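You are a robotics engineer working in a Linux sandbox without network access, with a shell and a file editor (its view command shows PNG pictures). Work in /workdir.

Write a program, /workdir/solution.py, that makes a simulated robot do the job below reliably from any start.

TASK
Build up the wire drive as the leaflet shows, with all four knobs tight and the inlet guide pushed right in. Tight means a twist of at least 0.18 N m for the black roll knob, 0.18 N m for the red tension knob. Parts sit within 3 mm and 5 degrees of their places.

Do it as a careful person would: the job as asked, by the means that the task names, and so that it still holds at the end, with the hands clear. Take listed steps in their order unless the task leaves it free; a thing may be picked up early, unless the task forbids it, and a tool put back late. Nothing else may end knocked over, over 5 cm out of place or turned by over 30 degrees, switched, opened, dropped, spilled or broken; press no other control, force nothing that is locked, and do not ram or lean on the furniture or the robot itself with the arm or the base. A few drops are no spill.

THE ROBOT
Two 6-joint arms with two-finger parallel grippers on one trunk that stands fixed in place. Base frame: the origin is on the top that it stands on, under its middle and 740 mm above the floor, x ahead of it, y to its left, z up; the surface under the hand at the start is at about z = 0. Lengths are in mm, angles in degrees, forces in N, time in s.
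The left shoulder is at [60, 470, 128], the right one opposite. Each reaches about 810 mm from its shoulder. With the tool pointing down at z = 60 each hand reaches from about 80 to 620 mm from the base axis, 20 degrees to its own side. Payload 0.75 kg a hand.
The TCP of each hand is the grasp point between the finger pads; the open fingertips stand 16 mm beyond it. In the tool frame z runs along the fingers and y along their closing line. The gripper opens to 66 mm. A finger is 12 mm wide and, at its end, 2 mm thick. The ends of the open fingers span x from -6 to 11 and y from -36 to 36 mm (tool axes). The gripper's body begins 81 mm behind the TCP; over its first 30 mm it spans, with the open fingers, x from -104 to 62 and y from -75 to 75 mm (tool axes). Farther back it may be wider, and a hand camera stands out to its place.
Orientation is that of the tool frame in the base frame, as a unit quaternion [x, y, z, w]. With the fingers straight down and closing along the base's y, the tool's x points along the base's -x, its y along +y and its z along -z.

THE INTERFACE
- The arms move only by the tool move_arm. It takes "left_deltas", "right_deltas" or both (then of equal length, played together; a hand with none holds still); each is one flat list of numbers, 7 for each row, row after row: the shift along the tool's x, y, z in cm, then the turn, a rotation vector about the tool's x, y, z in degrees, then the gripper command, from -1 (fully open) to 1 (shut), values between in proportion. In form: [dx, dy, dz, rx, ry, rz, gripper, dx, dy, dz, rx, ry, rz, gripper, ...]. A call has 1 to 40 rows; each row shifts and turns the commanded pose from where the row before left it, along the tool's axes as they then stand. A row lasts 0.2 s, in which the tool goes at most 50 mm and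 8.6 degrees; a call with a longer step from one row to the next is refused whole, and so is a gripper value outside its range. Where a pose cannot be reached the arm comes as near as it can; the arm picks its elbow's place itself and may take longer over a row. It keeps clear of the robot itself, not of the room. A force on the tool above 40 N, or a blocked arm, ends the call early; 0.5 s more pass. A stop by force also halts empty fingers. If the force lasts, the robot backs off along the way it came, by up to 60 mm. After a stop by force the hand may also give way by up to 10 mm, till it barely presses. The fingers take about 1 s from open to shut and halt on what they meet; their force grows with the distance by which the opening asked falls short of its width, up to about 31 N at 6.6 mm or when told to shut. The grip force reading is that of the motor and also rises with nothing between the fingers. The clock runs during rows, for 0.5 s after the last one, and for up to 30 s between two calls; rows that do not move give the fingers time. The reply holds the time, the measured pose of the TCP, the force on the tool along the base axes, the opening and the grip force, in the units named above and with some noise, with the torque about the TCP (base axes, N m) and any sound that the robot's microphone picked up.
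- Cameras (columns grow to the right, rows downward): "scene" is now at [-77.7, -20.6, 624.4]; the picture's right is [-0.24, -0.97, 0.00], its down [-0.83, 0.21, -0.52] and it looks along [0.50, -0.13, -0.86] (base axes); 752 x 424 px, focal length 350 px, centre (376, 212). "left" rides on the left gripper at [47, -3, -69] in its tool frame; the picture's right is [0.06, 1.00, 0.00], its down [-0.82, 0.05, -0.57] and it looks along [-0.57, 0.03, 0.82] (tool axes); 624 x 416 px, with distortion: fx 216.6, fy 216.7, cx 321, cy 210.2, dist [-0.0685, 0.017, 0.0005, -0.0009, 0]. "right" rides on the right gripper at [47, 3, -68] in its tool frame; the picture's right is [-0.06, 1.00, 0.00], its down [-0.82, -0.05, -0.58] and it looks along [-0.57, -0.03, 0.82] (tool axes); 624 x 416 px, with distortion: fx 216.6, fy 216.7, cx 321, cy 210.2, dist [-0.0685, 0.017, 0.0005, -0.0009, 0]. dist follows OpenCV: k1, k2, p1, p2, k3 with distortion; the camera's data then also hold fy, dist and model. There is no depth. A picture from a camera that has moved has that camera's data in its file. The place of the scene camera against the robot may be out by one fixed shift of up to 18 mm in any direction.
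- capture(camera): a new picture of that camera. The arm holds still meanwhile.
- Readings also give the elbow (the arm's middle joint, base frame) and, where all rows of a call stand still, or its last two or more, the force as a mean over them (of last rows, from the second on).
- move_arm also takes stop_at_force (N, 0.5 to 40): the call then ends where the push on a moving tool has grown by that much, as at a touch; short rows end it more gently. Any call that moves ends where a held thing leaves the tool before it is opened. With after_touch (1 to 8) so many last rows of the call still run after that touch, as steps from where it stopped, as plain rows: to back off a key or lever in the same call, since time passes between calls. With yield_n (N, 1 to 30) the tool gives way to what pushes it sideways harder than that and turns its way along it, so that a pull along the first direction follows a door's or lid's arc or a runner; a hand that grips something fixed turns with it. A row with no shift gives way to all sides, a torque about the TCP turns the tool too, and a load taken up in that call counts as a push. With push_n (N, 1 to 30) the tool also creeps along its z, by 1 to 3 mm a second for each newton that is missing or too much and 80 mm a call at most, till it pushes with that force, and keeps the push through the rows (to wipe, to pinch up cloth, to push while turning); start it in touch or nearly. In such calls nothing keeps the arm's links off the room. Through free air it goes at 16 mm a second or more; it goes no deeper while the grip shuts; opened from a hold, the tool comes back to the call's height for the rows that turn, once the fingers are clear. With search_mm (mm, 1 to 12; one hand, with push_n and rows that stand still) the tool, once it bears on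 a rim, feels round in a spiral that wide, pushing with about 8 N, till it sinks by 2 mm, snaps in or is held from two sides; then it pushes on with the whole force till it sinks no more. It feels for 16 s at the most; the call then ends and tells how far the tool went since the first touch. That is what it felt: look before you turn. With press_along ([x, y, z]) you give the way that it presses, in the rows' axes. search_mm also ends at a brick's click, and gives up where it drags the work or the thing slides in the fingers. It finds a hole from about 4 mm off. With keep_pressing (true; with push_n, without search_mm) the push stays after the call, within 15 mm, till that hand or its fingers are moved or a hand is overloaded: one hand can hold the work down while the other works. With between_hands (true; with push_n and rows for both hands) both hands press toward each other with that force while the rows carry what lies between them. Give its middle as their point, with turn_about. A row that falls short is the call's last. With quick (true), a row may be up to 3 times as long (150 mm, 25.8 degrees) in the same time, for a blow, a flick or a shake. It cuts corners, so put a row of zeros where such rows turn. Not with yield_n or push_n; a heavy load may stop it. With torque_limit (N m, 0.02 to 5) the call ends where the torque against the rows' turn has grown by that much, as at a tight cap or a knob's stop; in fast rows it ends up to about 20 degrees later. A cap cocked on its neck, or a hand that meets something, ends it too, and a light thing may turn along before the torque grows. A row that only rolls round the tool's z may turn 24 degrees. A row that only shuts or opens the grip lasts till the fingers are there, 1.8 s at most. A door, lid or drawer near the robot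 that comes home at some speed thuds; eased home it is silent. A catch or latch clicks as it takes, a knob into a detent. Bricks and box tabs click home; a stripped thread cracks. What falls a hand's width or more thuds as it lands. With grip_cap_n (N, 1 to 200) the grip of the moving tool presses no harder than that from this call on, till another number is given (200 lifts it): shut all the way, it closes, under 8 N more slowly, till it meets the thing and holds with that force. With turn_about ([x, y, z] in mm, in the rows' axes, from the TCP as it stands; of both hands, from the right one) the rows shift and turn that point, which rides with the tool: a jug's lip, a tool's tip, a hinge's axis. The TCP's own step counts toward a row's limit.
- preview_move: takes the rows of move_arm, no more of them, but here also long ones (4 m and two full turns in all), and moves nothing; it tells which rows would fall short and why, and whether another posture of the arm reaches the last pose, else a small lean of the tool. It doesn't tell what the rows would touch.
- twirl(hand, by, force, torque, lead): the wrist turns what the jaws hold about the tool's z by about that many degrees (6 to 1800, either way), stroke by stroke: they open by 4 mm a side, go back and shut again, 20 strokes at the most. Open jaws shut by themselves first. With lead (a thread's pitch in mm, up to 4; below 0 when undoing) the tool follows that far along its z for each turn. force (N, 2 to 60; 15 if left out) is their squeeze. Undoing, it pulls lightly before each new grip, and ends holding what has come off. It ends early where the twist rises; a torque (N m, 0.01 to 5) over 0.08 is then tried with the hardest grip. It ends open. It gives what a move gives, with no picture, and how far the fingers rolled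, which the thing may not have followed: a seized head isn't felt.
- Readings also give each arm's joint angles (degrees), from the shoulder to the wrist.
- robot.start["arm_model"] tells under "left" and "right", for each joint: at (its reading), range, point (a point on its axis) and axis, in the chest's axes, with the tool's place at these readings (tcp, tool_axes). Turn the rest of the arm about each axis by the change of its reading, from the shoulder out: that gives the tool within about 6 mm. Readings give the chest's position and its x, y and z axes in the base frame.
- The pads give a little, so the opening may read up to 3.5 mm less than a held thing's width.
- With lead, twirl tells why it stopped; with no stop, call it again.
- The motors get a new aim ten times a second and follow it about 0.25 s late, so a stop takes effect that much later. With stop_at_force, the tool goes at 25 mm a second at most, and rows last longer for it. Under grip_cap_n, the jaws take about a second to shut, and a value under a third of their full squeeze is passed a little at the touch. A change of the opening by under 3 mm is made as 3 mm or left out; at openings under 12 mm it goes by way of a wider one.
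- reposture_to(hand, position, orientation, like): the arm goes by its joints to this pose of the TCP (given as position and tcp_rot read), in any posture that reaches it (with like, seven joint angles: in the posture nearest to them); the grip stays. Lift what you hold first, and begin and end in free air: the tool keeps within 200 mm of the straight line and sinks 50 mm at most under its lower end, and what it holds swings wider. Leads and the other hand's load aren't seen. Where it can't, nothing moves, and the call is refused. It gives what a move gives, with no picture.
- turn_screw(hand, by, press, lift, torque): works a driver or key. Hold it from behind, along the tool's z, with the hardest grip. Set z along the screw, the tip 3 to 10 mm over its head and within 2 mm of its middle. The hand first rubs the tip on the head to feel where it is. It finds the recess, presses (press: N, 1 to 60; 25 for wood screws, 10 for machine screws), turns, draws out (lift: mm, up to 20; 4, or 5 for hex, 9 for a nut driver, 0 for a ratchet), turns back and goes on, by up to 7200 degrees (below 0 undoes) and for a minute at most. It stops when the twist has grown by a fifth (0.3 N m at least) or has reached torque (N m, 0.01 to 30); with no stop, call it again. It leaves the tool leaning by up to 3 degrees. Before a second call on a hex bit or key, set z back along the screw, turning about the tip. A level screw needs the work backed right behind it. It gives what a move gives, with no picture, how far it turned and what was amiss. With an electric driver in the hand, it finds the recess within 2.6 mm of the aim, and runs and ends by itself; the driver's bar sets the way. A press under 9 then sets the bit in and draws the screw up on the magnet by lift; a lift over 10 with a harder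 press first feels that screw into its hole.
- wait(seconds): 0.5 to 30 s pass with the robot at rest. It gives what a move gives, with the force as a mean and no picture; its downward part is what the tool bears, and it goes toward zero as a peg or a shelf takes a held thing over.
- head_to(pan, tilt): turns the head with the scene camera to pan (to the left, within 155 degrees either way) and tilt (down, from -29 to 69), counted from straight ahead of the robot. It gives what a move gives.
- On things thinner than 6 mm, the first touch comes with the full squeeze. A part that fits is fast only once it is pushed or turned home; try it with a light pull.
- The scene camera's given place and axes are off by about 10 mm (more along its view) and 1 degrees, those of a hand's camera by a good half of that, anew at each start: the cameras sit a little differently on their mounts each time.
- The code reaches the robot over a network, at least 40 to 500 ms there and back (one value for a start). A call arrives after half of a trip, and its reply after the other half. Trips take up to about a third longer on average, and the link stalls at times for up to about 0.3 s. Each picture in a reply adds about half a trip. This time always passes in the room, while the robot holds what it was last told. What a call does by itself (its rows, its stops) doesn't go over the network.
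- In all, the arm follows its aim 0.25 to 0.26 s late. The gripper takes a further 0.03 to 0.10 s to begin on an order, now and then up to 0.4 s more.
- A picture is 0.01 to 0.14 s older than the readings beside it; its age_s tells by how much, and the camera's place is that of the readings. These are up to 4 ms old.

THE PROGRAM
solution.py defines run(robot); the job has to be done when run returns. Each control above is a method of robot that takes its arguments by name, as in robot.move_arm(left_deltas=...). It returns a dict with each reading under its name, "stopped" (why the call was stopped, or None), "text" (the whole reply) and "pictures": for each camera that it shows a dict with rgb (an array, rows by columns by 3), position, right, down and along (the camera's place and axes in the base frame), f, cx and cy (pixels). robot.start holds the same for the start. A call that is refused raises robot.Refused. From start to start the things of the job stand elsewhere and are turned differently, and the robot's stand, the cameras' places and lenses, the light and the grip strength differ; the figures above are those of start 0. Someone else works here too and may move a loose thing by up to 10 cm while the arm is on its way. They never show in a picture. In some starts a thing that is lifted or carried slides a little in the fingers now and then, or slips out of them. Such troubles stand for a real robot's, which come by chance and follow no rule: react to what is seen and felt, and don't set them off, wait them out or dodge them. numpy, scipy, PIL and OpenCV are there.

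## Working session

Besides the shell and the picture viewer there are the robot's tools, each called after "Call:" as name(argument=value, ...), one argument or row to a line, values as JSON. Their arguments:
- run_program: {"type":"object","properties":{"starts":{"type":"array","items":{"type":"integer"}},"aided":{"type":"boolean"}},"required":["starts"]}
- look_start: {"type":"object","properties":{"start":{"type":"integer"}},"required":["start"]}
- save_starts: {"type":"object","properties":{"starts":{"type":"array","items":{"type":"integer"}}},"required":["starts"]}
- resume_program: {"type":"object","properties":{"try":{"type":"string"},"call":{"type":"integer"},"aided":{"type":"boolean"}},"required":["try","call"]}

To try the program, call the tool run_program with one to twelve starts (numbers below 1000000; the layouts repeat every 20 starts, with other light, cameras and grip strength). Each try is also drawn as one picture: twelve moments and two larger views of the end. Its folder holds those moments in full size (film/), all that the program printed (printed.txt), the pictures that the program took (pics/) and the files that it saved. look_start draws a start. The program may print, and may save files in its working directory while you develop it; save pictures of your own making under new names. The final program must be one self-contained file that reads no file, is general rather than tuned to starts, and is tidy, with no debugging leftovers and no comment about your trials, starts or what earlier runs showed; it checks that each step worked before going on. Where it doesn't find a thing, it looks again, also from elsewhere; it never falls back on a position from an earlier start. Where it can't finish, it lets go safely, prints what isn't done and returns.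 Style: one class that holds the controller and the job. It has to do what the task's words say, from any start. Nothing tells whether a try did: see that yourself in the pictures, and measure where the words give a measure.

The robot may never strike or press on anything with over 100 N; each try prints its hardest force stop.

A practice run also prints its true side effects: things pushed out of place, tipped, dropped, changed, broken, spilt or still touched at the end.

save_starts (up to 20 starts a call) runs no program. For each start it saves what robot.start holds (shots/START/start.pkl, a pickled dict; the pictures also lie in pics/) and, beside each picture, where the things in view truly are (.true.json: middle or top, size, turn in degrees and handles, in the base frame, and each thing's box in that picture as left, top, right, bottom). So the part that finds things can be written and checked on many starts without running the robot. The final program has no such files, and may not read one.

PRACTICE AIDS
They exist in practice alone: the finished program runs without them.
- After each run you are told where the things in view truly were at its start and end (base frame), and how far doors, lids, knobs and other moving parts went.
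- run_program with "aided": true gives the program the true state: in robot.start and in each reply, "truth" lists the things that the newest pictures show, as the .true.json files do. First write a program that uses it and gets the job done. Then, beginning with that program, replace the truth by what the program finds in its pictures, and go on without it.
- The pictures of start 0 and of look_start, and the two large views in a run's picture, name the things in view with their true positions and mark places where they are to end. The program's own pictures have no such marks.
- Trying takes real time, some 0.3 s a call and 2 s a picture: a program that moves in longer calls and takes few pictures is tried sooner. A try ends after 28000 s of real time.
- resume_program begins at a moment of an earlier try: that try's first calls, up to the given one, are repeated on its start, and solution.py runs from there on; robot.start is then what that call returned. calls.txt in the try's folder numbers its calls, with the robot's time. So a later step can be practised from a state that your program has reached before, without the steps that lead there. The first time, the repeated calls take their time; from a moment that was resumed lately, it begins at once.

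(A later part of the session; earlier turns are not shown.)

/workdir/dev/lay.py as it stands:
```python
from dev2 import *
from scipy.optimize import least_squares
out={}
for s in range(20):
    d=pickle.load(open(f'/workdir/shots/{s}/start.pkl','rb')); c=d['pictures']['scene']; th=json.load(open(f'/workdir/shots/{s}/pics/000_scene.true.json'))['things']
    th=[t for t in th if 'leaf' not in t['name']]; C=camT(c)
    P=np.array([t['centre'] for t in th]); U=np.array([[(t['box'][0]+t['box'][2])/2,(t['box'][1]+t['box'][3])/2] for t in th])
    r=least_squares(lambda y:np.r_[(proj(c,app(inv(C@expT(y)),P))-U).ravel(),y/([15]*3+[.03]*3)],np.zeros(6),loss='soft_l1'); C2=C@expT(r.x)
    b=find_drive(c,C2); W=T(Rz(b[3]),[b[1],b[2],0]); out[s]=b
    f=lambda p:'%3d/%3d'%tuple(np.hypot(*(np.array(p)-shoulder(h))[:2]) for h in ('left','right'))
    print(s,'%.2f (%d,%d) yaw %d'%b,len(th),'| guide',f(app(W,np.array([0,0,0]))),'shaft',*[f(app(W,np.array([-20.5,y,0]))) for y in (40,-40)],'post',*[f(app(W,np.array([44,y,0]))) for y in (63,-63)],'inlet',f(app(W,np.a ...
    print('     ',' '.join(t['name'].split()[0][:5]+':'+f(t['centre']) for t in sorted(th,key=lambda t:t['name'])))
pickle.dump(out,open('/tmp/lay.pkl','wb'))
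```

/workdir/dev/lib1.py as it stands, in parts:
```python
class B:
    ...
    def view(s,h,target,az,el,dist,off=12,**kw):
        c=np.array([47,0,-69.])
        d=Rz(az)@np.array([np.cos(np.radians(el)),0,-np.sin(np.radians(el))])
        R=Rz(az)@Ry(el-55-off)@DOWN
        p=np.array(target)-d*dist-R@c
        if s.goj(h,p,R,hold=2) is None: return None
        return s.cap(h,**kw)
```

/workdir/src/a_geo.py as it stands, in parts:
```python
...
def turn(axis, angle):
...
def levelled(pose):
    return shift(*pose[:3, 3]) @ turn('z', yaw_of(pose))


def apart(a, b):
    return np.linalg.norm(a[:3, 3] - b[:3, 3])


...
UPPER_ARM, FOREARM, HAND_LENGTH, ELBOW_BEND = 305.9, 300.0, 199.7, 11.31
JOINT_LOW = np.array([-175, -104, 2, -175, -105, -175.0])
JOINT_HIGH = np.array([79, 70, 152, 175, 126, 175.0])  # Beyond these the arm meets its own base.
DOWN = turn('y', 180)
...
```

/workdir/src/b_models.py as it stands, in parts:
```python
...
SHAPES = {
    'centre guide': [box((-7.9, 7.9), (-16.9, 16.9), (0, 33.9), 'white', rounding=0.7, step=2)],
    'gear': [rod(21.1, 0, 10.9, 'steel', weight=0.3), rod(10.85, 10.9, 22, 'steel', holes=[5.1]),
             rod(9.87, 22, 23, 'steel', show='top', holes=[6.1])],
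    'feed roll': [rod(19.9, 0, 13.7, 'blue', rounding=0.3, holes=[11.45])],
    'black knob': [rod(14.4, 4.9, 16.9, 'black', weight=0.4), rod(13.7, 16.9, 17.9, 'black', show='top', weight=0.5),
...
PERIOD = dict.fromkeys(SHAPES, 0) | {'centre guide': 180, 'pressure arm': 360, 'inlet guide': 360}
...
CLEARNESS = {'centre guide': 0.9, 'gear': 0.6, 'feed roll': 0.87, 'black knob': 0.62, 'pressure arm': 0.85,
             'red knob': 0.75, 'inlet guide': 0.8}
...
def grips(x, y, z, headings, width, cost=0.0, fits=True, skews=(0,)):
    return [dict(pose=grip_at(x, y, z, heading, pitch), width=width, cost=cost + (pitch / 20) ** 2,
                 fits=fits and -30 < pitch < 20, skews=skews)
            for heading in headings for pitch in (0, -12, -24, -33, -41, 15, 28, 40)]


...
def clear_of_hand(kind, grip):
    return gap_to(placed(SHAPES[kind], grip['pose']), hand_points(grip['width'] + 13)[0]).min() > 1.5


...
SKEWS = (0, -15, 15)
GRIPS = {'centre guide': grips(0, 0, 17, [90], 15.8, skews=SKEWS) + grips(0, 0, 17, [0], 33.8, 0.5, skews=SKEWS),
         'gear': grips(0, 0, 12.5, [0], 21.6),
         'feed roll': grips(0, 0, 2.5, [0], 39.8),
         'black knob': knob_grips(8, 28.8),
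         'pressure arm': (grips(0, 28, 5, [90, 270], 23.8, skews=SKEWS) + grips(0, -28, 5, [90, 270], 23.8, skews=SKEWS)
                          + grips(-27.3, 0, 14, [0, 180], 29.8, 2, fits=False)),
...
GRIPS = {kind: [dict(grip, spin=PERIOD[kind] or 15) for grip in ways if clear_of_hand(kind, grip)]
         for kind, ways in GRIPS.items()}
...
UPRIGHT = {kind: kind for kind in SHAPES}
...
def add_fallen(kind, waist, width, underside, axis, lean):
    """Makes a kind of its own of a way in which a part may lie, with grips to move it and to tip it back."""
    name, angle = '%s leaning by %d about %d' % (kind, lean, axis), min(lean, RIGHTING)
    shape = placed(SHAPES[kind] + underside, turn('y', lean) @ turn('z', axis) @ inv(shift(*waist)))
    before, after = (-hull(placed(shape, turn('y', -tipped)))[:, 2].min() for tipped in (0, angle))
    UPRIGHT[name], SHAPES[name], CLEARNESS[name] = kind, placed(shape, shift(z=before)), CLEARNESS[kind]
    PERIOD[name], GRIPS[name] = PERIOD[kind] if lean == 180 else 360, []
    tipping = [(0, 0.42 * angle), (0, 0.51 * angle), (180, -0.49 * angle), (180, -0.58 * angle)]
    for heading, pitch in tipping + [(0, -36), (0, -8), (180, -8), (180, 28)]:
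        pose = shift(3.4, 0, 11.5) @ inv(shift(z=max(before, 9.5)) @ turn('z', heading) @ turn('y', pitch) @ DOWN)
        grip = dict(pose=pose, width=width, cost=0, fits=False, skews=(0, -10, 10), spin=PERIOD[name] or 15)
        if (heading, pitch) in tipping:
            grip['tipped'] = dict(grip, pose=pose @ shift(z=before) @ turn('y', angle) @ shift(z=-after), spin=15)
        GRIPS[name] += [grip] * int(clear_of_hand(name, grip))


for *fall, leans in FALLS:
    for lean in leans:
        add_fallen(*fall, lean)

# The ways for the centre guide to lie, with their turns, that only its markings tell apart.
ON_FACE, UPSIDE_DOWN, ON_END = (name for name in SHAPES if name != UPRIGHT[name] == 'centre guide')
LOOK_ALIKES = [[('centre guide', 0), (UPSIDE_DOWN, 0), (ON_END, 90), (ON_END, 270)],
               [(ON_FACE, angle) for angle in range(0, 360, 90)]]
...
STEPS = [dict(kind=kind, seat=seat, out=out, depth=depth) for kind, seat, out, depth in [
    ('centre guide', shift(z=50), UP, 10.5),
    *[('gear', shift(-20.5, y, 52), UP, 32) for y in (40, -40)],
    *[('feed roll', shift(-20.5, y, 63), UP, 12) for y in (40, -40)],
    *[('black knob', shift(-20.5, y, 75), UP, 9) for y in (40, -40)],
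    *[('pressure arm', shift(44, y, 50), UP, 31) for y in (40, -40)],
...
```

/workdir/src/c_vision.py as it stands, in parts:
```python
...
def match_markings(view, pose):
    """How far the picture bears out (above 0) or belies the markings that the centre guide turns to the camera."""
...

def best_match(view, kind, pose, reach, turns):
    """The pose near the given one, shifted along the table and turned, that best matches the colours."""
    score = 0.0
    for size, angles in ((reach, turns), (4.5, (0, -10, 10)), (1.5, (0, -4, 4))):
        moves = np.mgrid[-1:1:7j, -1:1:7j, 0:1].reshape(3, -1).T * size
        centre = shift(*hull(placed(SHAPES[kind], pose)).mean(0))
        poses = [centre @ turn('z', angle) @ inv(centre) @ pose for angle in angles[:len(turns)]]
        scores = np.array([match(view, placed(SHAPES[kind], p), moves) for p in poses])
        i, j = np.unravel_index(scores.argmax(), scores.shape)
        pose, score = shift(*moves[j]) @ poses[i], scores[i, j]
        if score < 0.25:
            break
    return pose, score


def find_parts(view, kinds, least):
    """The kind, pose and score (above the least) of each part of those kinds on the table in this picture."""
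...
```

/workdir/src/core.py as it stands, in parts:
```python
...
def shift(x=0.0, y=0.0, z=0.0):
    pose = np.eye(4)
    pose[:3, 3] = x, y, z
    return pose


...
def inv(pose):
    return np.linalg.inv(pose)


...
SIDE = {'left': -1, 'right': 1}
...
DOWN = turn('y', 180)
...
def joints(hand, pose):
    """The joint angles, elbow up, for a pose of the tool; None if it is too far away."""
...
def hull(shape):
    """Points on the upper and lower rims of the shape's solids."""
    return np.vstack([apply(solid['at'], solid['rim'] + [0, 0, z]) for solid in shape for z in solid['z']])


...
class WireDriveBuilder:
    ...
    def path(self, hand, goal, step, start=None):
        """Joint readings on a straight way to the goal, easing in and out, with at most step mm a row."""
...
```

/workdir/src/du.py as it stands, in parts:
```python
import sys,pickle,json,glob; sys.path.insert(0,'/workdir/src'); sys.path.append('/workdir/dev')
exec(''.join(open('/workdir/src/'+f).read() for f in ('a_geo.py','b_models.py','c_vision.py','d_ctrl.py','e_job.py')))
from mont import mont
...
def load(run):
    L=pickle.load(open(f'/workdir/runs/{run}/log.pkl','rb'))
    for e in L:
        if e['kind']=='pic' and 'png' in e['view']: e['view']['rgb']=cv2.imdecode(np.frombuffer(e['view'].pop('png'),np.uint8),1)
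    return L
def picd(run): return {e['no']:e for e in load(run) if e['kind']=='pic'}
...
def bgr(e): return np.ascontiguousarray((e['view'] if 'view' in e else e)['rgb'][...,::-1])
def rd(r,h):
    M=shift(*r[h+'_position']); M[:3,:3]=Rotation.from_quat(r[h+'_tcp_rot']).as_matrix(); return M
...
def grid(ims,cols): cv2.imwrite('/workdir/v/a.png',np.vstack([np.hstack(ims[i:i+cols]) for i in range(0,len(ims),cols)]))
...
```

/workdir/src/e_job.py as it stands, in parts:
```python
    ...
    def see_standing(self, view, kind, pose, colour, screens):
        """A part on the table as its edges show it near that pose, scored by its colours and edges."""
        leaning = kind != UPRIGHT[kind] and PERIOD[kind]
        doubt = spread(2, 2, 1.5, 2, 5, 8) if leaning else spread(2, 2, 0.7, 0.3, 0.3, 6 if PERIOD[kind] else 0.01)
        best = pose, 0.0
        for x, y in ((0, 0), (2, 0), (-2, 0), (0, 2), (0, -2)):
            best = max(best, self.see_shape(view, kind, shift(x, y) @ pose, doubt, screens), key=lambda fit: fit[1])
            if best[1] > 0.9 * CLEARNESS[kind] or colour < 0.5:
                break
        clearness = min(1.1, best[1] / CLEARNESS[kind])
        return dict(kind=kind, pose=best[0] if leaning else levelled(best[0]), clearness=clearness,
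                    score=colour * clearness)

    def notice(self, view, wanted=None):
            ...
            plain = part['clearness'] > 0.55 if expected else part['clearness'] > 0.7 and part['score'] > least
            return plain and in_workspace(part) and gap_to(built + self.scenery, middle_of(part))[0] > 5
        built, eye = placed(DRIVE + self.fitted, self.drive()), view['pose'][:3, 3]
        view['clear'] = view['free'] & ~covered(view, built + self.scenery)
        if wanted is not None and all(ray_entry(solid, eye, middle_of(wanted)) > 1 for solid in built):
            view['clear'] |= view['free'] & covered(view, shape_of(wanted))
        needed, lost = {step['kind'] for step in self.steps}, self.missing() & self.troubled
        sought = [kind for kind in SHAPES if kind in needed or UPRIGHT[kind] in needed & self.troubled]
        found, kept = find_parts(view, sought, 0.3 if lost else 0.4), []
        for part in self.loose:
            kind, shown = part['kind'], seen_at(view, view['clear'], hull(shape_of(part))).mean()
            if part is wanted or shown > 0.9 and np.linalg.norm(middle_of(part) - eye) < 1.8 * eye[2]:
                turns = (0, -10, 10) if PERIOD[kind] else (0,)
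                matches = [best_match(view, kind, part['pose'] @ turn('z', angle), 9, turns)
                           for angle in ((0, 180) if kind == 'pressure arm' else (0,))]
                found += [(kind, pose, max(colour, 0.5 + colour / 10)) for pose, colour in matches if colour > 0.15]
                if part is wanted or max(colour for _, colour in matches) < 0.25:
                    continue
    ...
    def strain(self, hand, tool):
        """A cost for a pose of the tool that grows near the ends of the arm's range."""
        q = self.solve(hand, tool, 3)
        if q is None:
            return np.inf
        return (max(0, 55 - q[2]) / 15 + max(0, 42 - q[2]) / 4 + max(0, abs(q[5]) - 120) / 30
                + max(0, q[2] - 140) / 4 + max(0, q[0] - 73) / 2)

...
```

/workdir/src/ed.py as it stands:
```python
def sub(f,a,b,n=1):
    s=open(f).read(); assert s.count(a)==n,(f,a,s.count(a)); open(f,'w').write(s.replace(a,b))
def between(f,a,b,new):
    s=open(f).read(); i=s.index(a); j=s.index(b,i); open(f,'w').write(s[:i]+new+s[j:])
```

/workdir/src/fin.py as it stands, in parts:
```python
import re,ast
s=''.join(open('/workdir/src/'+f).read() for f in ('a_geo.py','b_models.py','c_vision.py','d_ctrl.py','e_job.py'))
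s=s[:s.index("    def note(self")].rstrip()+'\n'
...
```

```bash
cd /workdir/src; cat > /tmp/h.py <<'E'
from du import *
L=load('035_start165')
for e in L:
    if 'n' in e and 335<=e['n']<=370:
        if 'r' in e:
            r=e['r']; k=e['args']; print(e['n'],e['kind'],len(k.get('left_deltas',[]))//7,np.array(r['left_joint angles']),joints('left',rd(r,'left')),r['left_position'],r['stopped'])
        else: print(e['n'],e['kind'],e['text'][:150])
E
cp /tmp/h.py ./tmp_h.py; python tmp_h.py; rm tmp_h.py
```

```text
335 move_arm 3 [ 57.5  -6.6   0.  142.7   6.4   5.7  -3.1] [ 57.49  -6.61 142.82   7.36   5.53  -4.03] [249.5, 168.1, 59.6] None
336 move_arm 18 [ 57.6  -1.3   0.  144.1   6.1  -0.6  -3. ] [  57.61   -1.37  144.15 -176.67    0.67  179.89] [251.3, 168.7, 32.8] None
337 move_arm 40 [ 57.3  -1.2   0.  144.4   7.   -0.5  -4. ] [  57.21   -1.17  144.55  178.3     0.77 -175.24] [251.7, 172.3, 29.7] None
338 move_arm 40 [ 57.2  -1.2   0.  144.7   7.8  -0.5  -4.6] [  57.22   -1.25  144.86 -179.85    0.69 -176.98] [250.5, 174.2, 28.4] None
339 move_arm 40 [ 57.6  -1.2   0.  145.    7.8  -1.4  -4.7] [  57.6    -1.29  145.03 -171.07    1.51  174.26] [249.8, 172.5, 29.4] None
340 move_arm 40 [ 57.2  -1.2   0.  145.4  18.1  -2.3 -15. ] [  57.16   -1.29  145.4  -163.07    2.3   166.18] [253.0, 175.3, 29.0] None
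341 move_arm 38 [ 57.4  -1.4   0.  145.7  47.1  -2.2 -43.6] [  57.28   -1.48  145.82 -137.33    2.21  140.83] [252.5, 180.0, 26.8] None
342 move_arm 40 [ 57.4  -1.4   0.  145.1  55.5  -0.9 -52.3] [  57.44   -1.4   145.14 -125.66    0.99  128.95] [250.6, 176.7, 27.6] None
343 move_arm 40 [ 57.8  -1.2   0.  145.   55.9  -0.1 -52.5] [  57.8    -1.3   145.09 -140.09    0.22  143.58] [246.3, 175.1, 26.4] None
344 move_arm 40 [ 58.1  -1.2   0.  144.5  51.9  -0.6 -48.4] [  58.01   -1.26  144.66 -144.85    0.6   148.26] [247.9, 171.5, 29.1] None
345 move_arm 40 [ 57.9  -1.4   0.  144.3  74.1  -1.7 -70.5] [  57.87   -1.47  144.41 -112.06    1.69  115.73] [253.5, 172.2, 32.0] None
346 move_arm 8 [ 58.1  -1.4   0.  144.2  73.6  -1.8 -69.7] [  58.04   -1.44  144.38 -110.49    1.78  114.29] [253.0, 171.7, 32.0] None
347 move_arm 40 [ 57.8  -1.4   0.  144.2  83.6  -0.9 -79.9] [  57.84   -1.43  144.29 -105.55    0.92  109.37] [251.5, 171.2, 31.6] None
348 move_arm 40 [ 57.4  -1.2   0.  144.1  83.1  -0.4 -79.6] [ 57.32  -1.34 144.18 -86.27   0.33  89.81] [252.5, 172.0, 31.0] None
349 move_arm 40 [ 57.3  -1.2   0.  144.1  83.   -0.4 -79.5] [  57.25   -1.35  144.19 -102.53    0.35  106.  ] [253.0, 172.1, 31.2] None
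350 move_arm 5 [ 57.3  -1.3   0.  144.1  83.   -0.4 -79.5] [ 57.28  -1.36 144.15 -92.66   0.36  96.15] [253.0, 171.9, 31.4] None
351 move_arm 40 [ 56.9  -1.3   0.  144.   84.1   1.9 -80.9] [ 56.88  -1.45 144.05  82.93   1.92 -79.78] [248.5, 168.9, 32.0] None
352 move_arm 40 [  56.3   -1.7    0.   143.7  113.2    1.2 -110.2] [  56.25   -1.79  143.76  106.76    1.22 -103.72] [256.3, 168.9, 36.9] None
353 move_arm 37 [  56.5   -1.7    0.   143.8  113.2    0.3 -110.2] [  56.46   -1.72  143.88  106.49    0.28 -103.5 ] [256.9, 171.3, 35.2] None
354 move_arm 40 [  56.8   -1.6    0.   143.9  112.5   -0.5 -109.4] [ 56.86  -1.71 144.04 -76.73   0.59  79.94] [256.3, 173.0, 33.8] None
355 move_arm 28 [  57.7   -1.5    0.   143.9  112.3   -0.5 -108.6] [ 57.68  -1.53 143.97 -60.4    0.53  64.09] [251.6, 170.1, 32.8] None
356 move_arm 40 [  57.3   -1.5    0.   144.8  112.4    0.5 -109. ] [  57.26   -1.59  144.9   113.03    0.62 -109.63] [248.1, 173.8, 29.3] None
357 move_arm 40 [  56.5   -1.6    0.   144.8  115.2    0.1 -112.3] [  56.5    -1.66  144.92  156.65    0.1  -153.64] [253.3, 177.7, 29.3] None
358 move_arm 13 [  56.6   -1.6    0.   144.9  115.3   -0.3 -112.4] [ 56.57  -1.69 145.01 -77.8    0.27  80.72] [253.3, 178.9, 28.7] None
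359 move_arm 40 [  56.5   -1.6    0.   144.7  113.2    0.2 -110.7] [  56.49   -1.63  144.79  139.58    0.3  -137.08] [253.6, 176.4, 30.1] None
360 move_arm 40 [  55.7   -2.2    0.   144.5  134.7    1.1 -132.8] [  55.78   -2.25  144.58  140.52    1.15 -138.44] [258.1, 174.2, 36.5] None
361 move_arm 40 [  55.9   -2.     0.   144.5  134.3    0.  -132.2] [  55.91   -2.03  144.6  -175.1     0.06  177.28] [258.0, 177.5, 33.2] None
362 move_arm 4 [  55.9   -2.     0.   144.5  134.1    0.  -131.7] [  55.95   -2.01  144.64 -173.58    0.17  176.07] [257.8, 177.4, 33.1] None
363 reposture_to 0 [  55.9   -2.     0.   144.5  133.8    0.  -131.2] [  56.01   -2.03  144.66 -149.07    0.23  151.8 ] [257.8, 177.4, 33.2] None
364 move_arm 40 [  55.7   -4.4    0.   143.6  109.8   -1.1 -107.5] [ 55.76  -4.5  143.65 -73.72   1.1   76.17] [266.9, 172.6, 53.1] None
365 move_arm 40 [  55.8   -6.4    0.   143.   130.1   -3.  -127.8] [ 55.77  -6.5  143.14 -51.43   2.9   53.72] [271.3, 173.5, 65.4] None
366 move_arm 40 [  55.9   -7.3    0.   142.8  147.1   -3.3 -144.8] [ 55.88  -7.34 142.81 -31.7    3.26  33.98] [269.4, 171.6, 70.4] None
367 move_arm 21 [  55.8   -8.     0.   142.8  166.2   -4.2 -163.8] [ 55.85  -8.04 142.86 -14.1    4.16  16.52] [265.9, 172.7, 71.6] None
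368 preview_move left hand would fall short: row 1, 2, 7, 8, 9 (row 1: joint 4 at its end (1 is at the shoulder); short by 22.0 mm and 1.0 degrees; another posture of 
369 preview_move left hand would fall short: row 2, 3, 7, 8, 9, 10, 11, 12 (row 2: joint 4, 6 at its end (1 is at the shoulder); short by 42.0 mm and 7.0 degrees; anot
370 preview_move every row is in reach
```

```bash
cd /workdir/src; cat > tmp_h.py <<'E'
from du import *
import glob,os
for d in sorted(glob.glob('/workdir/runs/03[1345]_*')):
    try: L=pickle.load(open(d+'/log.pkl','rb'))
    except Exception as x: print(d,x); continue
    mn={h:999 for h in SIDE}; bad=0; m3={h:0 for h in SIDE}
    for e in L:
        if 'r' in e and 'n' in e:
            for h in SIDE:
                q=np.array(e['r'][h+'_joint angles']); mn[h]=min(mn[h],q[5]); m3[h]=max(m3[h],abs(q[4]))
    print(os.path.basename(d),mn,m3)
E
python tmp_h.py; rm tmp_h.py
```

```text
031_start152 {'left': 25.1, 'right': 22.5} {'left': 37.4, 'right': 19.1}
031_start153 {'left': 27.4, 'right': 27.4} {'left': 37.7, 'right': 43.9}
031_start154 {'left': 25.1, 'right': 24.3} {'left': 24.5, 'right': 19.2}
031_start155 {'left': 24.6, 'right': 24.7} {'left': 19.9, 'right': 18.5}
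031_start156 {'left': 25.1, 'right': 24.7} {'left': 31.1, 'right': 19.7}
031_start157 {'left': 13.1, 'right': 27.6} {'left': 49.0, 'right': 25.7}
031_start158 {'left': 12.9, 'right': 29.8} {'left': 42.2, 'right': 23.0}
031_start159 {'left': 10.1, 'right': 28.5} {'left': 39.0, 'right': 21.7}
031_start160 {'left': 7.5, 'right': 26.4} {'left': 37.0, 'right': 21.5}
031_start161 {'left': 24.7, 'right': 21.9} {'left': 20.6, 'right': 18.2}
031_start162 {'left': 14.4, 'right': 29.1} {'left': 45.5, 'right': 27.4}
031_start163 {'left': 28.4, 'right': 25.2} {'left': 46.6, 'right': 42.2}
033_start164 {'left': 14.9, 'right': 27.4} {'left': 51.7, 'right': 23.6}
033_start165 {'left': 22.8, 'right': 24.1} {'left': 27.4, 'right': 21.3}
033_start166 {'left': 32.0, 'right': 30.5} {'left': 49.4, 'right': 46.3}
033_start167 {'left': 14.6, 'right': 27.3} {'left': 47.5, 'right': 35.1}
033_start168 {'left': 22.8, 'right': 25.7} {'left': 23.0, 'right': 22.9}
033_start169 {'left': 25.7, 'right': 25.6} {'left': 19.5, 'right': 32.1}
033_start170 {'left': 23.6, 'right': 24.4} {'left': 43.9, 'right': 41.4}
033_start171 {'left': 26.5, 'right': 22.8} {'left': 22.2, 'right': 36.5}
033_start172 {'left': 25.7, 'right': 23.2} {'left': 32.2, 'right': 18.9}
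033_start173 {'left': 26.8, 'right': 27.0} {'left': 37.9, 'right': 43.4}
033_start174 {'left': 25.6, 'right': 24.6} {'left': 24.3, 'right': 19.2}
033_start175 {'left': 25.0, 'right': 24.5} {'left': 20.0, 'right': 18.9}
034_start176 {'left': 25.2, 'right': 24.6} {'left': 31.1, 'right': 19.6}
034_start177 {'left': 12.0, 'right': 26.9} {'left': 42.5, 'right': 35.5}
034_start178 {'left': 11.2, 'right': 29.8} {'left': 34.7, 'right': 22.7}
034_start179 {'left': 13.8, 'right': 28.7} {'left': 41.2, 'right': 21.6}
034_start180 {'left': 6.9, 'right': 27.0} {'left': 36.9, 'right': 21.6}
034_start181 {'left': 25.2, 'right': 21.9} {'left': 20.8, 'right': 18.8}
034_start182 {'left': 13.4, 'right': 28.7} {'left': 47.3, 'right': 27.4}
034_start183 {'left': 1.9, 'right': 25.5} {'left': 34.5, 'right': 41.6}
034_start184 {'left': 14.4, 'right': 28.0} {'left': 51.7, 'right': 22.1}
034_start185 {'left': 23.0, 'right': 24.2} {'left': 27.5, 'right': 20.9}
034_start186 {'left': 8.2, 'right': 30.3} {'left': 49.1, 'right': 45.3}
034_start187 {'left': 15.5, 'right': 27.7} {'left': 48.2, 'right': 32.7}
035_start160 {'left': 7.2, 'right': 26.6} {'left': 95.0, 'right': 21.3}
035_start161 {'left': 16.7, 'right': 22.3} {'left': 52.9, 'right': 18.6}
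035_start162 {'left': 2.2, 'right': 15.5} {'left': 75.6, 'right': 82.8}
035_start163 {'left': 28.9, 'right': 25.3} {'left': 34.0, 'right': 42.7}
035_start164 {'left': 11.8, 'right': 18.9} {'left': 77.9, 'right': 51.5}
035_start165 {'left': -94.4, 'right': 24.6} {'left': 175.7, 'right': 21.3}
035_start166 {'left': 26.6, 'right': 30.2} {'left': 65.1, 'right': 45.4}
035_start167 {'left': 8.8, 'right': 8.4} {'left': 90.9, 'right': 102.8}
035_start168 {'left': 3.2, 'right': 9.3} {'left': 76.3, 'right': 66.0}
035_start169 {'left': 25.7, 'right': 7.2} {'left': 39.3, 'right': 92.3}
035_start170 {'left': 23.9, 'right': 24.0} {'left': 63.5, 'right': 40.6}
035_start186 {'left': 31.5, 'right': 30.3} {'left': 59.8, 'right': 44.8}
```

```bash
cd /workdir/src; cat > tmp_h.py <<'E'
from du import *
import glob,os
for d in sorted(glob.glob('/workdir/runs/034_*')+glob.glob('/workdir/runs/035_*')):
    L=pickle.load(open(d+'/log.pkl','rb')); out=[]; no=0
    for e in L:
        if e['kind']=='pic':
            no=e['no']
        if 'r' in e and 'n' in e:
            for h in SIDE:
                q=np.array(e['r'][h+'_joint angles'])
                if q[5]<17 and (h[0],no) not in [o[:2] for o in out]: out.append((h[0],no,q[5],q[4]))
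    print(os.path.basename(d),out[:12])
E
python tmp_h.py; rm tmp_h.py
```

```text
034_start176 []
034_start177 [('l', 8, 12.0, 42.5)]
034_start178 [('l', 8, 11.2, 32.3)]
034_start179 [('l', 9, 13.8, 41.2)]
034_start180 [('l', 9, 6.9, 18.3), ('l', 122, 16.8, -17.5)]
034_start181 []
034_start182 [('l', 8, 13.4, 47.3)]
034_start183 [('l', 43, 16.0, -33.2), ('l', 44, 15.9, -34.1)]
034_start184 [('l', 9, 14.4, 51.7)]
034_start185 []
034_start186 [('l', 10, 8.2, -21.2)]
034_start187 [('l', 9, 15.5, 48.2)]
035_start160 [('l', 9, 8.0, 17.3), ('l', 26, 10.9, 51.7), ('l', 27, 11.0, 51.4)]
035_start161 [('l', 26, 16.7, 52.9), ('l', 27, 16.8, 52.5)]
035_start162 [('l', 8, 14.0, 47.5), ('r', 40, 15.5, -71.9), ('l', 70, 12.8, 8.8), ('l', 71, 2.3, 42.9), ('l', 72, 7.3, 14.1), ('l', 73, 13.0, 6.4), ('l', 141, 15.4, 44.9), ('r', 145, 16.4, -27.8)]
035_start163 []
035_start164 [('l', 9, 15.3, 52.1), ('l', 86, 16.1, -44.5), ('l', 87, 16.0, -45.2), ('l', 99, 13.4, -51.2), ('l', 100, 13.4, -52.7)]
035_start165 [('l', 33, 15.1, 64.4), ('l', 34, 14.5, 65.1), ('l', 49, 15.5, 46.6), ('l', 50, 15.4, 47.2), ('l', 51, 4.8, 44.1), ('l', 52, 8.9, 30.2), ('l', 53, 9.0, 25.0), ('l', 55, 10.5, 43.8), ('l', 56, 10.4, 43.8), ('l', 57, -73.7, 175.5), ('l', 58, -60.4, 169.0), ('l', 59, -60.8, 172.6)]
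035_start166 []
035_start167 [('l', 9, 14.4, 49.0), ('r', 64, 8.4, -47.7), ('r', 65, 8.4, -48.3), ('r', 72, 15.6, 61.5), ('r', 73, 15.5, 61.4), ('r', 75, 15.9, 63.9), ('r', 76, 15.9, 63.9), ('r', 81, 13.8, 68.1), ('r', 82, 13.8, 68.1), ('l', 95, 15.5, 55.0), ('l', 97, 15.4, 16.1), ('l', 98, 15.3, 16.4)]
035_start168 [('l', 26, 6.0, -48.1), ('l', 27, 6.0, -48.1), ('l', 28, 7.9, -32.0), ('l', 29, 7.6, -35.5), ('l', 30, 16.7, 57.9), ('l', 31, 16.7, 57.9), ('r', 41, 16.0, 7.6), ('r', 42, 10.3, 14.1)]
035_start169 [('r', 115, 9.9, -47.7), ('r', 116, 7.2, -83.5)]
035_start170 []
035_start186 []
```

```bash
cd /workdir/src; cat ed.py; python - <<'E'
from ed import *
sub('a_geo.py','''JOINT_LOW = np.array([-175, -104, 2, -175, -105, -175.0])
''','''JOINT_LOW = np.array([-175, -104, 2, -175, 7, -175.0])  # The wrist stays bent, so that it cannot flip over.
''')
sub('e_job.py','''                + max(0, q[2] - 140) / 4 + max(0, q[0] - 73) / 2)''','''                + max(0, q[2] - 140) / 4 + max(0, q[0] - 73) / 2 + max(0, 25 - q[4]) / 5)''')
sub('c_vision.py','''def best_match(view''','''def read_markings(view, kind, pose):
    """Of the centre guide's ways to lie that look alike, the kind and pose that its markings bear out best."""
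    ways = next(ways for ways in LOOK_ALIKES if kind in dict(ways))
    ways = [(other, pose @ turn('z', angle - dict(ways)[kind])) for other, angle in ways]
    return max(ways, key=lambda way: match_markings(view, way[1] @ SHAPES[way[0]][0]['at']) + 0.3 * (way[0] in PARTS))


def best_match(view''')
sub('c_vision.py'," + 0.3 * (way[0] in PARTS))"," + 0.3 * (way[0] == 'centre guide'))")
sub('c_vision.py','''    return max(ways, key=lambda way: match_markings(view, way[1] @ SHAPES[way[0]][0]['at']) + 0.3 * (way[0] == 'centre guide'))
''','''    scores = [match_markings(view, at @ SHAPES[other][0]['at']) + 0.3 * (other == UPRIGHT[other]) for other, at in ways]
    return ways[np.argmax(scores)]
''')
sub('e_job.py','''        leaning = kind != UPRIGHT[kind] and PERIOD[kind]
''','''        leaning = UPRIGHT[kind] not in (kind, 'centre guide') and PERIOD[kind]
''')
sub('e_job.py','''        clearness = min(1.1, best[1] / CLEARNESS[kind])
        return dict(kind=kind, pose=best[0] if leaning else levelled(best[0]), clearness=clearness,
                    score=colour * clearness)
''','''        pose, clearness = best[0] if leaning else levelled(best[0]), min(1.1, best[1] / CLEARNESS[kind])
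        if UPRIGHT[kind] in self.troubled & {'centre guide'} and apart(pose, view['pose']) < 220:
            kind, pose = read_markings(view, kind, pose)
        return dict(kind=kind, pose=pose, clearness=clearness, score=colour * clearness)
''')
sub('e_job.py','''        found, kept = find_parts(view, sought, 0.3 if lost else 0.4), []
''','''        sought = [kind for kind in sought if kind not in (UPSIDE_DOWN, ON_END)]
        found, kept = find_parts(view, sought, 0.3 if lost else 0.4), []
''')
E
grep -n "expected = wanted" -B2 -A4 e_job.py
```

```text
def sub(f,a,b,n=1):
    s=open(f).read(); assert s.count(a)==n,(f,a,s.count(a)); open(f,'w').write(s.replace(a,b))
def between(f,a,b,new):
    s=open(f).read(); i=s.index(a); j=s.index(b,i); open(f,'w').write(s[:i]+new+s[j:])
40-        """Brings the list of loose parts up to date with this picture; the wanted one stays only if it is seen."""
41-        def credible(part):
42:            expected = wanted is not None and part['kind'] == wanted['kind'] and overlap(part, wanted)
43-            least = 0.28 if UPRIGHT[part['kind']] in lost else 0.42
44-            plain = part['clearness'] > 0.55 if expected else part['clearness'] > 0.7 and part['score'] > least
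45-            return plain and in_workspace(part) and gap_to(built + self.scenery, middle_of(part))[0] > 5
46-        built, eye = placed(DRIVE + self.fitted, self.drive()), view['pose'][:3, 3]
```

```bash
cd /workdir/src; cat sb.sh; cat > tmp_h.py <<'E'
from du import *
import glob,os
n=0
for d in sorted(glob.glob('/workdir/runs/0[123][0-9]_*')):
    r=int(os.path.basename(d)[:3])
    if r not in (17,19,21,22,31,33,34): continue
    try: L=pickle.load(open(d+'/log.pkl','rb'))
    except Exception as x: continue
    n+=1; st=None; held=None
    for e in L:
        if e['kind']=='pic': st=e['state']; held=e.get('held'); no=e['no']
        if e['kind']=='snap': lab=e['label']
        if 'r' in e and 'n' in e and e['r'].get('stopped') and 'left the tool' in e['r']['stopped']:
            h='left' if 'left_deltas' in e['args'] else 'right'
            p=np.array(e['r'][h+'_position'])-st[:3]
            print(os.path.basename(d),'#%d'%no,'c%d'%e['n'],STEPS[lab]['kind'],h,p.round(),'OVER' if -75<p[0]<80 and abs(p[1])<110 else '',len(e['args'][h+'_deltas'])//7,e['r']['stopped'][11:30],{k:v for k,v in e['args'].items() if 'deltas' not in k and k!='press_along'})
print(n)
E
python tmp_h.py; rm tmp_h.py
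```

```text
#!/bin/bash
cd /workdir/runs; for r in $1_*; do e=$(grep -E "^(The drive is built|Not fitted|KeyError|Traceback)" $r/printed.txt | cut -c1-50); echo "$r $e :: $(grep -B1 SETBACK $r/printed.txt | grep -v -E 'SETBACK|^--' | sed 's/stopped in row.*left the tool.*/DROP/; s/the part //' | cut -c1-56 | uniq -c | tr -s ' ' | tr '\n' ';') drops $(grep -c '^    \[c.*left the tool' $r/printed.txt) tw $(awk '/twist/{if($3>p)p=$3} /== STEP/{if(p)printf "%s ",p; p=0}' $r/printed.txt)"; done
017_start12 #30 c115 centre guide right [ -4.   7. 100.] OVER 5 row 5 (right hand): {}
019_start105 #65 c310 black knob right [  4.  31. 106.] OVER 17 row 5 (right hand): {'push_n': 3}
019_start105 #91 c484 black knob right [  4. -57. 100.] OVER 17 row 6 (right hand): {'push_n': 3}
019_start108 #35 c139 gear left [-170.  165.   52.]  8 row 6 (left hand):  {}
019_start108 #45 c197 gear left [-63. 178. 139.]  40 row 25 (left hand): {}
021_start129 #86 c464 pressure arm right [-169. -140.   43.]  17 row 1 (right hand): {}
021_start137 #41 c191 feed roll right [-186.  -59.   44.]  8 row 8 (right hand): {}
021_start137 #91 c502 pressure arm right [-129.  111.   72.]  33 row 31 (right hand) {}
022_start146 #123 c661 red knob right [126. -87.  61.]  22 row 22 (right hand) {}
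031_start156 #43 c184 feed roll left [-114.   43.  128.]  40 row 5 (left hand):  {}
033_start166 #46 c215 gear left [-71. 166. 133.]  28 row 7 (left hand):  {}
033_start170 #25 c89 centre guide left [  4.  -5. 115.] OVER 33 row 33 (left hand): {}
033_start171 #106 c583 pressure arm right [-148.  -70.  137.]  40 row 7 (right hand): {}
034_start176 #82 c458 pressure arm right [-122.  -78.  122.]  25 row 4 (right hand): {}
034_start176 #84 c476 pressure arm left [-127.  -35.   45.]  7 row 7 (left hand):  {}
034_start176 #96 c549 pressure arm right [ 221. -383.   44.]  7 row 7 (right hand): {}
034_start178 #52 c266 feed roll left [-122.   95.   58.]  18 row 17 (left hand): {}
034_start183 #40 c154 gear left [105. 131. 127.]  22 row 5 (left hand):  {}
034_start185 #86 c488 pressure arm right [-138.  -14.   48.]  6 row 3 (right hand): {'stop_at_force': 20}
84
```

```bash
cd /workdir/src; python - <<'E'
from ed import *
between('b_models.py','''    tipping = [(0, 0.42''','''

for *fall''','''    tipping = [(0, 0.42 * angle), (0, 0.51 * angle), (180, -0.49 * angle), (180, -0.58 * angle)]
    moving = [(0, -36), (0, -8), (180, -8), (180, 28)] + [(90, -8), (270, -8), (90, -30), (270, -30)] * (lean == 90)
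    ends = np.percentile(hull(shape)[:, 0], (0, 100))
    for heading, pitch in tipping + moving:
        x, across = (ends.mean(), np.ptp(ends)) if heading % 180 else (0, width)
        tool = shift(x, 0, max(before, 9.5)) @ turn('z', heading) @ turn('y', pitch) @ DOWN
        pose = shift(3.4, 0, 11.5) @ inv(tool)
        grip = dict(pose=pose, width=across, cost=heading % 180 / 45, fits=False, skews=(0, -10, 10),
                    spin=PERIOD[name] or 15)
        if (heading, pitch) in tipping:
            grip['tipped'] = dict(grip, pose=pose @ shift(z=before) @ turn('y', angle) @ shift(z=-after), spin=15)
        GRIPS[name] += [grip] * int(clear_of_hand(name, grip))
''')
sub('b_models.py',"grips(0, 0, 17, [0], 33.8, 0.5, skews=SKEWS)","grips(0, 0, 17, [0], 33.8, 0.5, skews=(0, -8, 8))")
E
python - <<'E'
import sys; sys.path.insert(0,'/workdir/src')
from du import *
for k in GRIPS:
    if k!=UPRIGHT[k]: print(k,len(GRIPS[k]),[round(g['width'],1) for g in GRIPS[k] if g['cost']])
E
(time python lay.py) > /tmp/lay_new.txt 2>&1; cat /tmp/lay_new.txt | cut -c1-200
```

```text
centre guide leaning by 90 about 0 12 [33.9, 33.9, 33.9, 33.9]
centre guide leaning by 180 about 0 8 []
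centre guide leaning by 90 about 90 12 [33.9, 33.9, 33.9, 33.9]
gear leaning by 25 about 0 8 []
gear leaning by 90 about 0 12 [23.0, 23.0, 23.0, 23.0]
gear leaning by 133 about 0 8 []
gear leaning by 180 about 0 8 []
feed roll leaning by 25 about 0 8 []
feed roll leaning by 90 about 0 12 [13.7, 13.7, 13.7, 13.7]
black knob leaning by 42 about 0 8 []
black knob leaning by 90 about 0 12 [20.1, 20.1, 20.1, 20.1]
black knob leaning by 140 about 0 8 []
black knob leaning by 180 about 0 8 []
pressure arm leaning by 90 about 0 12 [27.5, 27.5, 27.5, 27.5]
pressure arm leaning by 171 about 0 6 []
red knob leaning by 90 about 0 12 [28.1, 28.1, 28.1, 28.1]
red knob leaning by 139 about 0 8 []
red knob leaning by 180 about 0 8 []
0 [ 290. -100.] [0.77 0.76] 12 r2 l0 l5>r0 r2 r2 r0 r0 r3 r4 r0 r1 l2/24 5s []
1 [340.   0.] [0.77 0.77] 12 l2 l0 l1 l2 r2 r5>l0 r0 r6 r7 r5>l0 r0 l1 14s []
2 [ 340. -100.] [0.73 0.78] 12 r0 l1 r5 r2 l7>r2 r0 r0 r4 r10*>r3 r1 r2 l2/24 8s []
3 [290. -50.] [0.73 0.81] 12 l2 l0 l1/24 l2 r2 r0 r2 r3 r3 r2 r1 l4 3s []
4 [ 340. -100.] [0.73 0.82] 12 l5/24 r0 r3 l2 l7>r2 r0 r0 r3 r5 r6>r0 r6>r0 l1/24 13s []
5 [340.   0.] [0.77 0.7 ] 12 l1 l0 r0 l2 l2 r5>l0 r3 r5 r7 r5>l0 r1 l1/24 14s []
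6 [240. -50.] [0.74 0.74] 12 l11/41>r1 l0 l10/40>l1 r2 l2 r0 r0 r3 r5 r0 r7/24>r0 l4 9s []
7 [ 340. -100.] [0.77 0.75] 12 r3 l1 l5>r0 r2 r4/24 r0 r0 r3 r10>r3 r0 r7>r0 l1/24 8s []
8 [340.   0.] [0.74 0.64] 12 l1 l0 l1 l2 l2 r5>l0 r0 r6 r7 r5>l0 r1 l1 14s []
9 [342.  50.] [0.75 0.6 ] 12 l0 l0 l2 l2 l2 r5>l0 r1 r8>l3 r8>l3 r5>l0 r4 l1 13s []
10 [290.  50.] [0.79 0.8 ] 12 l1 l0 l0 l2 l5 l6>l0 r0 r9 r15*>r6 r8>l1 r0 l2 14s []
11 [340.   0.] [0.77 0.81] 12 l2 l0 r0 l2 l2 r5>l0 r0 r5 r13>l5 r5>l0 r0 l1 14s []
12 [340.   0.] [0.78 0.83] 12 l4/24 l0 l1 l2 r2 r5>l0 r0 r6 r7 r5>l0 r1 l1 14s []
13 [290. -50.] [0.78 0.78] 12 l2 l0 r0 l2 l4/24 r0 r0 r3 r4 r3 r6>r0 l1/24 6s []
14 [340.   0.] [0.74 0.77] 12 l6 l0 l1 l2 l2 r5>l0 r0 r5 r11>l5 r5>l0 r0 l1 17s []
15 [340.   0.] [0.78 0.83] 12 l1 l0 l1 l2 r2 r5>l0 r0 r6 r6 r5>l0 r0 l5 12s []
16 [340.   0.] [0.77 0.75] 12 l1 l0 l1 l2 l4/24 r5>l0 r0 r5 r7 r5>l0 r0 l3 14s []
17 [ 340. -100.] [0.75 0.64] 12 r3 l1 r1/24 r2 l7>r2 r0 r1 r3 r9 r1 r2 l1/24 5s []
18 [ 340. -100.] [0.77 0.75] 12 r2 r1 l6>r0 r2 l7>r2 r0 r0 r4 r3 r0 r0 l1/24 7s []
19 [ 290. -100.] [0.76 0.81] 12 r3 r0 r3/24 l2 r2 r0 r0 r3 r7 r1 r5>r0 l3/24 7s []

real	3m51.702s
user	3m50.425s
sys	0m0.826s
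```

```bash
cd /workdir/runs; for r in 035_start160 035_start161 035_start170 035_start186 035_start166 033_start170; do echo == $r; grep -E "INJECTED|SETBACK|no plan|survey|seated|Stopped" $r/printed.txt | cut -c1-70 | tail -22; done
```

```text
== 035_start160
  #102 survey right 130 200 {'centre guide'} 11
  #102 no plan
  #103 survey {'centre guide'} [('pressur', 442.0, -358.0, 0.9), ('pre
  #104 survey left 400 330 {'centre guide'} 11
  #105 survey left 430 120 {'centre guide'} 11
  #106 survey left 220 60 {'centre guide'} 11
  #107 survey left 130 200 {'centre guide'} 11
  #108 survey right 400 330 {'centre guide'} 11
  #109 survey right 430 120 {'centre guide'} 11
  #110 survey right 220 60 {'centre guide'} 11
  #111 survey right 130 200 {'centre guide'} 11
  #112 survey {'centre guide'} [('pressur', 442.0, -358.0, 0.9), ('pre
  #113 survey left 400 330 {'centre guide'} 11
  #114 survey left 430 120 {'centre guide'} 11
  #115 survey left 220 60 {'centre guide'} 11
  #116 survey left 130 200 {'centre guide'} 11
  #117 survey right 400 330 {'centre guide'} 11
  #118 survey right 430 120 {'centre guide'} 11
  #119 survey right 220 60 {'centre guide'} 11
  #120 survey right 130 200 {'centre guide'} 11
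  #120 no plan
Stopped: the centre guide could not be fitted.
== 035_start161
  #88 survey right 130 200 {'centre guide'} 11
  #88 no plan
  #89 survey {'centre guide'} [('pressur', 154.0, -184.0, 0.93), ('pre
  #90 survey left 400 330 {'centre guide'} 11
  #91 survey left 430 120 {'centre guide'} 11
  #92 survey left 220 60 {'centre guide'} 11
  #93 survey left 130 200 {'centre guide'} 11
  #94 survey right 400 330 {'centre guide'} 11
  #95 survey right 430 120 {'centre guide'} 11
  #96 survey right 220 60 {'centre guide'} 11
  #97 survey right 130 200 {'centre guide'} 11
  #98 survey {'centre guide'} [('pressur', 153.0, -184.0, 0.92), ('pre
  #99 survey left 400 330 {'centre guide'} 11
  #100 survey left 430 120 {'centre guide'} 11
  #101 survey left 220 60 {'centre guide'} 11
  #102 survey left 130 200 {'centre guide'} 11
  #103 survey right 400 330 {'centre guide'} 11
  #104 survey right 430 120 {'centre guide'} 11
  #105 survey right 220 60 {'centre guide'} 11
  #106 survey right 130 200 {'centre guide'} 11
  #106 no plan
Stopped: the centre guide could not be fitted.
== 035_start170
  #94 survey right 130 200 {'centre guide'} 11
  #94 no plan
  #95 survey {'centre guide'} [('pressur', 342.0, -338.0, 0.88), ('pre
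  #96 survey left 400 330 {'centre guide'} 11
  #97 survey left 430 120 {'centre guide'} 11
  #98 survey left 220 60 {'centre guide'} 11
  #99 survey left 130 200 {'centre guide'} 11
  #100 survey right 400 330 {'centre guide'} 11
  #101 survey right 430 120 {'centre guide'} 11
  #102 survey right 220 60 {'centre guide'} 11
  #103 survey right 130 200 {'centre guide'} 11
  #104 survey {'centre guide'} [('pressur', 78.0, -295.0, 0.89), ('pre
  #105 survey left 400 330 {'centre guide'} 11
  #106 survey left 430 120 {'centre guide'} 11
  #107 survey left 220 60 {'centre guide'} 11
  #108 survey left 130 200 {'centre guide'} 11
  #109 survey right 400 330 {'centre guide'} 11
  #110 survey right 430 120 {'centre guide'} 11
  #111 survey right 220 60 {'centre guide'} 11
  #112 survey right 130 200 {'centre guide'} 11
  #112 no plan
Stopped: the centre guide could not be fitted.
== 035_start186
  #144 survey right 130 200 {'black knob'} 7
  #146 survey {'black knob'} [('pressur', 223.0, -408.0, 0.92), ('pres
  #147 survey left 400 330 {'black knob'} 7
  #148 survey left 430 120 {'black knob'} 7
  #149 survey left 220 60 {'black knob'} 8
  #150 survey left 130 200 {'black knob'} 8
  #151 survey right 400 330 {'black knob'} 7
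  #152 survey right 430 120 {'black knob'} 7
  #153 survey right 220 60 {'black knob'} 7
  #154 survey right 130 200 {'black knob'} 7
  #156 survey set() [('pressur', 422.0, -443.0, 0.92), ('pressur', 223
  #159 survey {'black knob'} [('pressur', 223.0, -409.0, 0.92), ('pres
  #160 survey left 400 330 {'black knob'} 7
  #161 survey left 430 120 {'black knob'} 7
  #162 survey left 220 60 {'black knob'} 8
  #163 survey left 130 200 {'black knob'} 8
  #164 survey right 400 330 {'black knob'} 7
  #165 survey right 430 120 {'black knob'} 7
  #166 survey right 220 60 {'black knob'} 7
  #167 survey right 130 200 {'black knob'} 8
  #169 survey set() [('pressur', 223.0, -409.0, 0.92), ('pressur', 422
Stopped: the black knob could not be fitted.
== 035_start166
  #154 survey right 130 200 {'feed roll'} 7
  #154 no plan
  #155 survey {'feed roll'} [('pressur', 225.0, -393.0, 0.8), ('pressu
  #156 survey left 400 330 {'feed roll'} 7
  #157 survey left 430 120 {'feed roll'} 7
  #158 survey left 220 60 {'feed roll'} 7
  #159 survey left 130 200 {'feed roll'} 7
  #160 survey right 400 330 {'feed roll'} 7
  #161 survey right 430 120 {'feed roll'} 7
  #162 survey right 220 60 {'feed roll'} 7
  #163 survey right 130 200 {'feed roll'} 7
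  #164 survey {'feed roll'} [('pressur', 225.0, -393.0, 0.8), ('pressu
  #165 survey left 400 330 {'feed roll'} 7
  #166 survey left 430 120 {'feed roll'} 7
  #167 survey left 220 60 {'feed roll'} 7
  #168 survey left 130 200 {'feed roll'} 7
  #169 survey right 400 330 {'feed roll'} 7
  #170 survey right 430 120 {'feed roll'} 7
  #171 survey right 220 60 {'feed roll'} 7
  #172 survey right 130 200 {'feed roll'} 7
  #172 no plan
Stopped: the feed roll could not be fitted.
== 033_start170
  #84 survey right 130 200 {'centre guide'} 11
  #84 no plan
  #85 survey {'centre guide'} [('pressur', 342.0, -338.0, 0.88), ('pre
  #86 survey left 400 330 {'centre guide'} 11
  #87 survey left 430 120 {'centre guide'} 11
  #88 survey left 220 60 {'centre guide'} 11
  #89 survey left 130 200 {'centre guide'} 11
  #90 survey right 400 330 {'centre guide'} 11
  #91 survey right 430 120 {'centre guide'} 11
  #92 survey right 220 60 {'centre guide', 'gear'} 11
  #93 survey right 130 200 {'centre guide', 'gear'} 11
  #94 survey {'centre guide'} [('pressur', 342.0, -338.0, 0.88), ('pre
  #95 survey left 400 330 {'centre guide'} 11
  #96 survey left 430 120 {'centre guide'} 11
  #97 survey left 220 60 {'centre guide'} 11
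  #98 survey left 130 200 {'centre guide'} 11
  #99 survey right 400 330 {'centre guide'} 11
  #100 survey right 430 120 {'centre guide'} 11
  #101 survey right 220 60 {'centre guide'} 11
  #102 survey right 130 200 {'centre guide'} 11
  #102 no plan
Stopped: the centre guide could not be fitted.
```

```bash
cd /workdir/runs; for r in 035_start160 035_start161 035_start170 035_start186 035_start166 033_start170; do echo == $r; grep -n -E "INJECTED|SETBACK|seated|left the tool" $r/printed.txt | cut -c1-100 | tail -12; done; tail -5 035_start160/calls.txt; ls 035_start160
```

```text
== 035_start160
33:  #34 SETBACK
44:INJECTED centre guide leaning by 90 about 0 [-45. 194.  97.] tilt 36 c221
45:centre guide: stopped in row 0: it has left the tool
46:  #39 SETBACK
54:INJECTED centre guide [-18.  65. 136.] tilt 0 c253
55:centre guide: stopped in row 0: it has left the tool
56:  #43 SETBACK
66:  #53 seated -0.8 share 0.08
68:  #54 seated -1.3 share 0.08
70:  #55 seated 6.1 share 0.05
72:  #56 seated 3.5 share 0.06
73:  #57 seated 5.1 share 0.16
== 035_start161
9:INJECTED centre guide [-219.  145.   43.] tilt 12 c90
11:  #25 SETBACK
19:INJECTED centre guide [ -1.   2. 134.] tilt 12 c122
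20:centre guide: stopped in row 0: it has left the tool
21:  #29 SETBACK
32:  #39 seated 7.3 share 0.07
34:  #40 seated 6.9 share 0.07
36:  #41 seated 5.7 share 0.12
38:  #42 seated 7.9 share 0.07
39:  #43 seated -1.0 share 0.11
== 035_start170
12:  #25 SETBACK
18:INJECTED centre guide leaning by 180 about 0 [-170.  116.  135.] tilt 33 c113
19:centre guide: stopped in row 0: it has left the tool
20:  #27 SETBACK
34:INJECTED centre guide [ 35.  14. 134.] tilt 0 c172
35:centre guide: stopped in row 0: it has left the tool
36:  #35 SETBACK
47:  #45 seated 3.2 share 0.09
49:  #46 seated -0.5 share 0.12
51:  #47 seated 6.8 share 0.16
53:  #48 seated 3.6 share 0.13
54:  #49 seated 3.9 share 0.12
== 035_start186
23:  #32 seated 0.3 share 0.81
40:  #39 seated 0.5 share 0.38
42:  #40 seated 2.7 share 0.40
54:INJECTED gear [-41.  35. 136.] tilt 10 c216
55:gear: stopped in row 0: it has left the tool
56:  #45 SETBACK
70:  #52 seated 0.2 share 0.55
85:  #58 seated -0.7 share 0.94
101:  #64 seated -1.0 share 0.85
120:INJECTED black knob [ -9. -75. 134.] tilt 0 c371
121:black knob: stopped in row 0: it has left the tool
122:  #71 SETBACK
== 035_start166
79:  #62 seated 0.5 share 0.99
97:  #71 seated 1.3 share 0.76
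118:  #80 seated 0.9 share 0.70
124:    [c422 t=828] row 5 (right hand): the held thing left the tool
126:  #82 SETBACK
143:  #92 seated -0.4 share 0.95
150:INJECTED feed roll [-21. -41. 115.] tilt 12 c502
152:  #96 SETBACK
162:  #106 seated 7.8 share 0.21
163:  #107 seated 1.1 share 0.16
164:  #108 seated 7.9 share 0.27
165:  #109 seated 8.3 share 0.37
== 033_start170
10:    [c89 t=199] row 33 (left hand): the held thing left the tool
11:centre guide: stopped in row 33 (left hand): the held thing left the tool; the commanded pose is 
12:  #25 SETBACK
23:  #35 seated -0.6 share 0.07
25:  #36 seated 6.5 share 0.09
26:  #37 seated 6.7 share 0.10
28:  #38 seated 6.8 share 0.14
29:  #39 seated 3.5 share 0.22
506 1103.4 s preview_move
507 1109.3 s move_arm
508 1109.4 s capture
509 1112.3 s preview_move
510 1119.6 s move_arm
calls.txt
film
film.png
log.pkl
pics
printed.txt
solution.py
```

```bash
cd /workdir/src; cat > /tmp/h.py <<'E'
import sys; sys.path.insert(0,'/workdir/src')
from du import *
ims=[]
for r,n in [('035_start160',53),('035_start161',39),('035_start170',45),('033_start170',35),('035_start166',106),('035_start186',81)]:
    P=picd(r)
    ns=[k for k in range(n-1,n+9) if 'drive' in P.get(k,{})][:5]
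    for k in ns:
        im=bgr(P[k])[::-1,::-1][60:360,112:512]; im=np.ascontiguousarray(im); cv2.putText(im,r[-3:]+'#%d'%k,(4,20),0,.7,(0,255,255),2); ims.append(im)
    while len(ims)%5: ims.append(ims[0]*0)
grid(ims,5)
E
python /tmp/h.py
```

```text
(no output)
```

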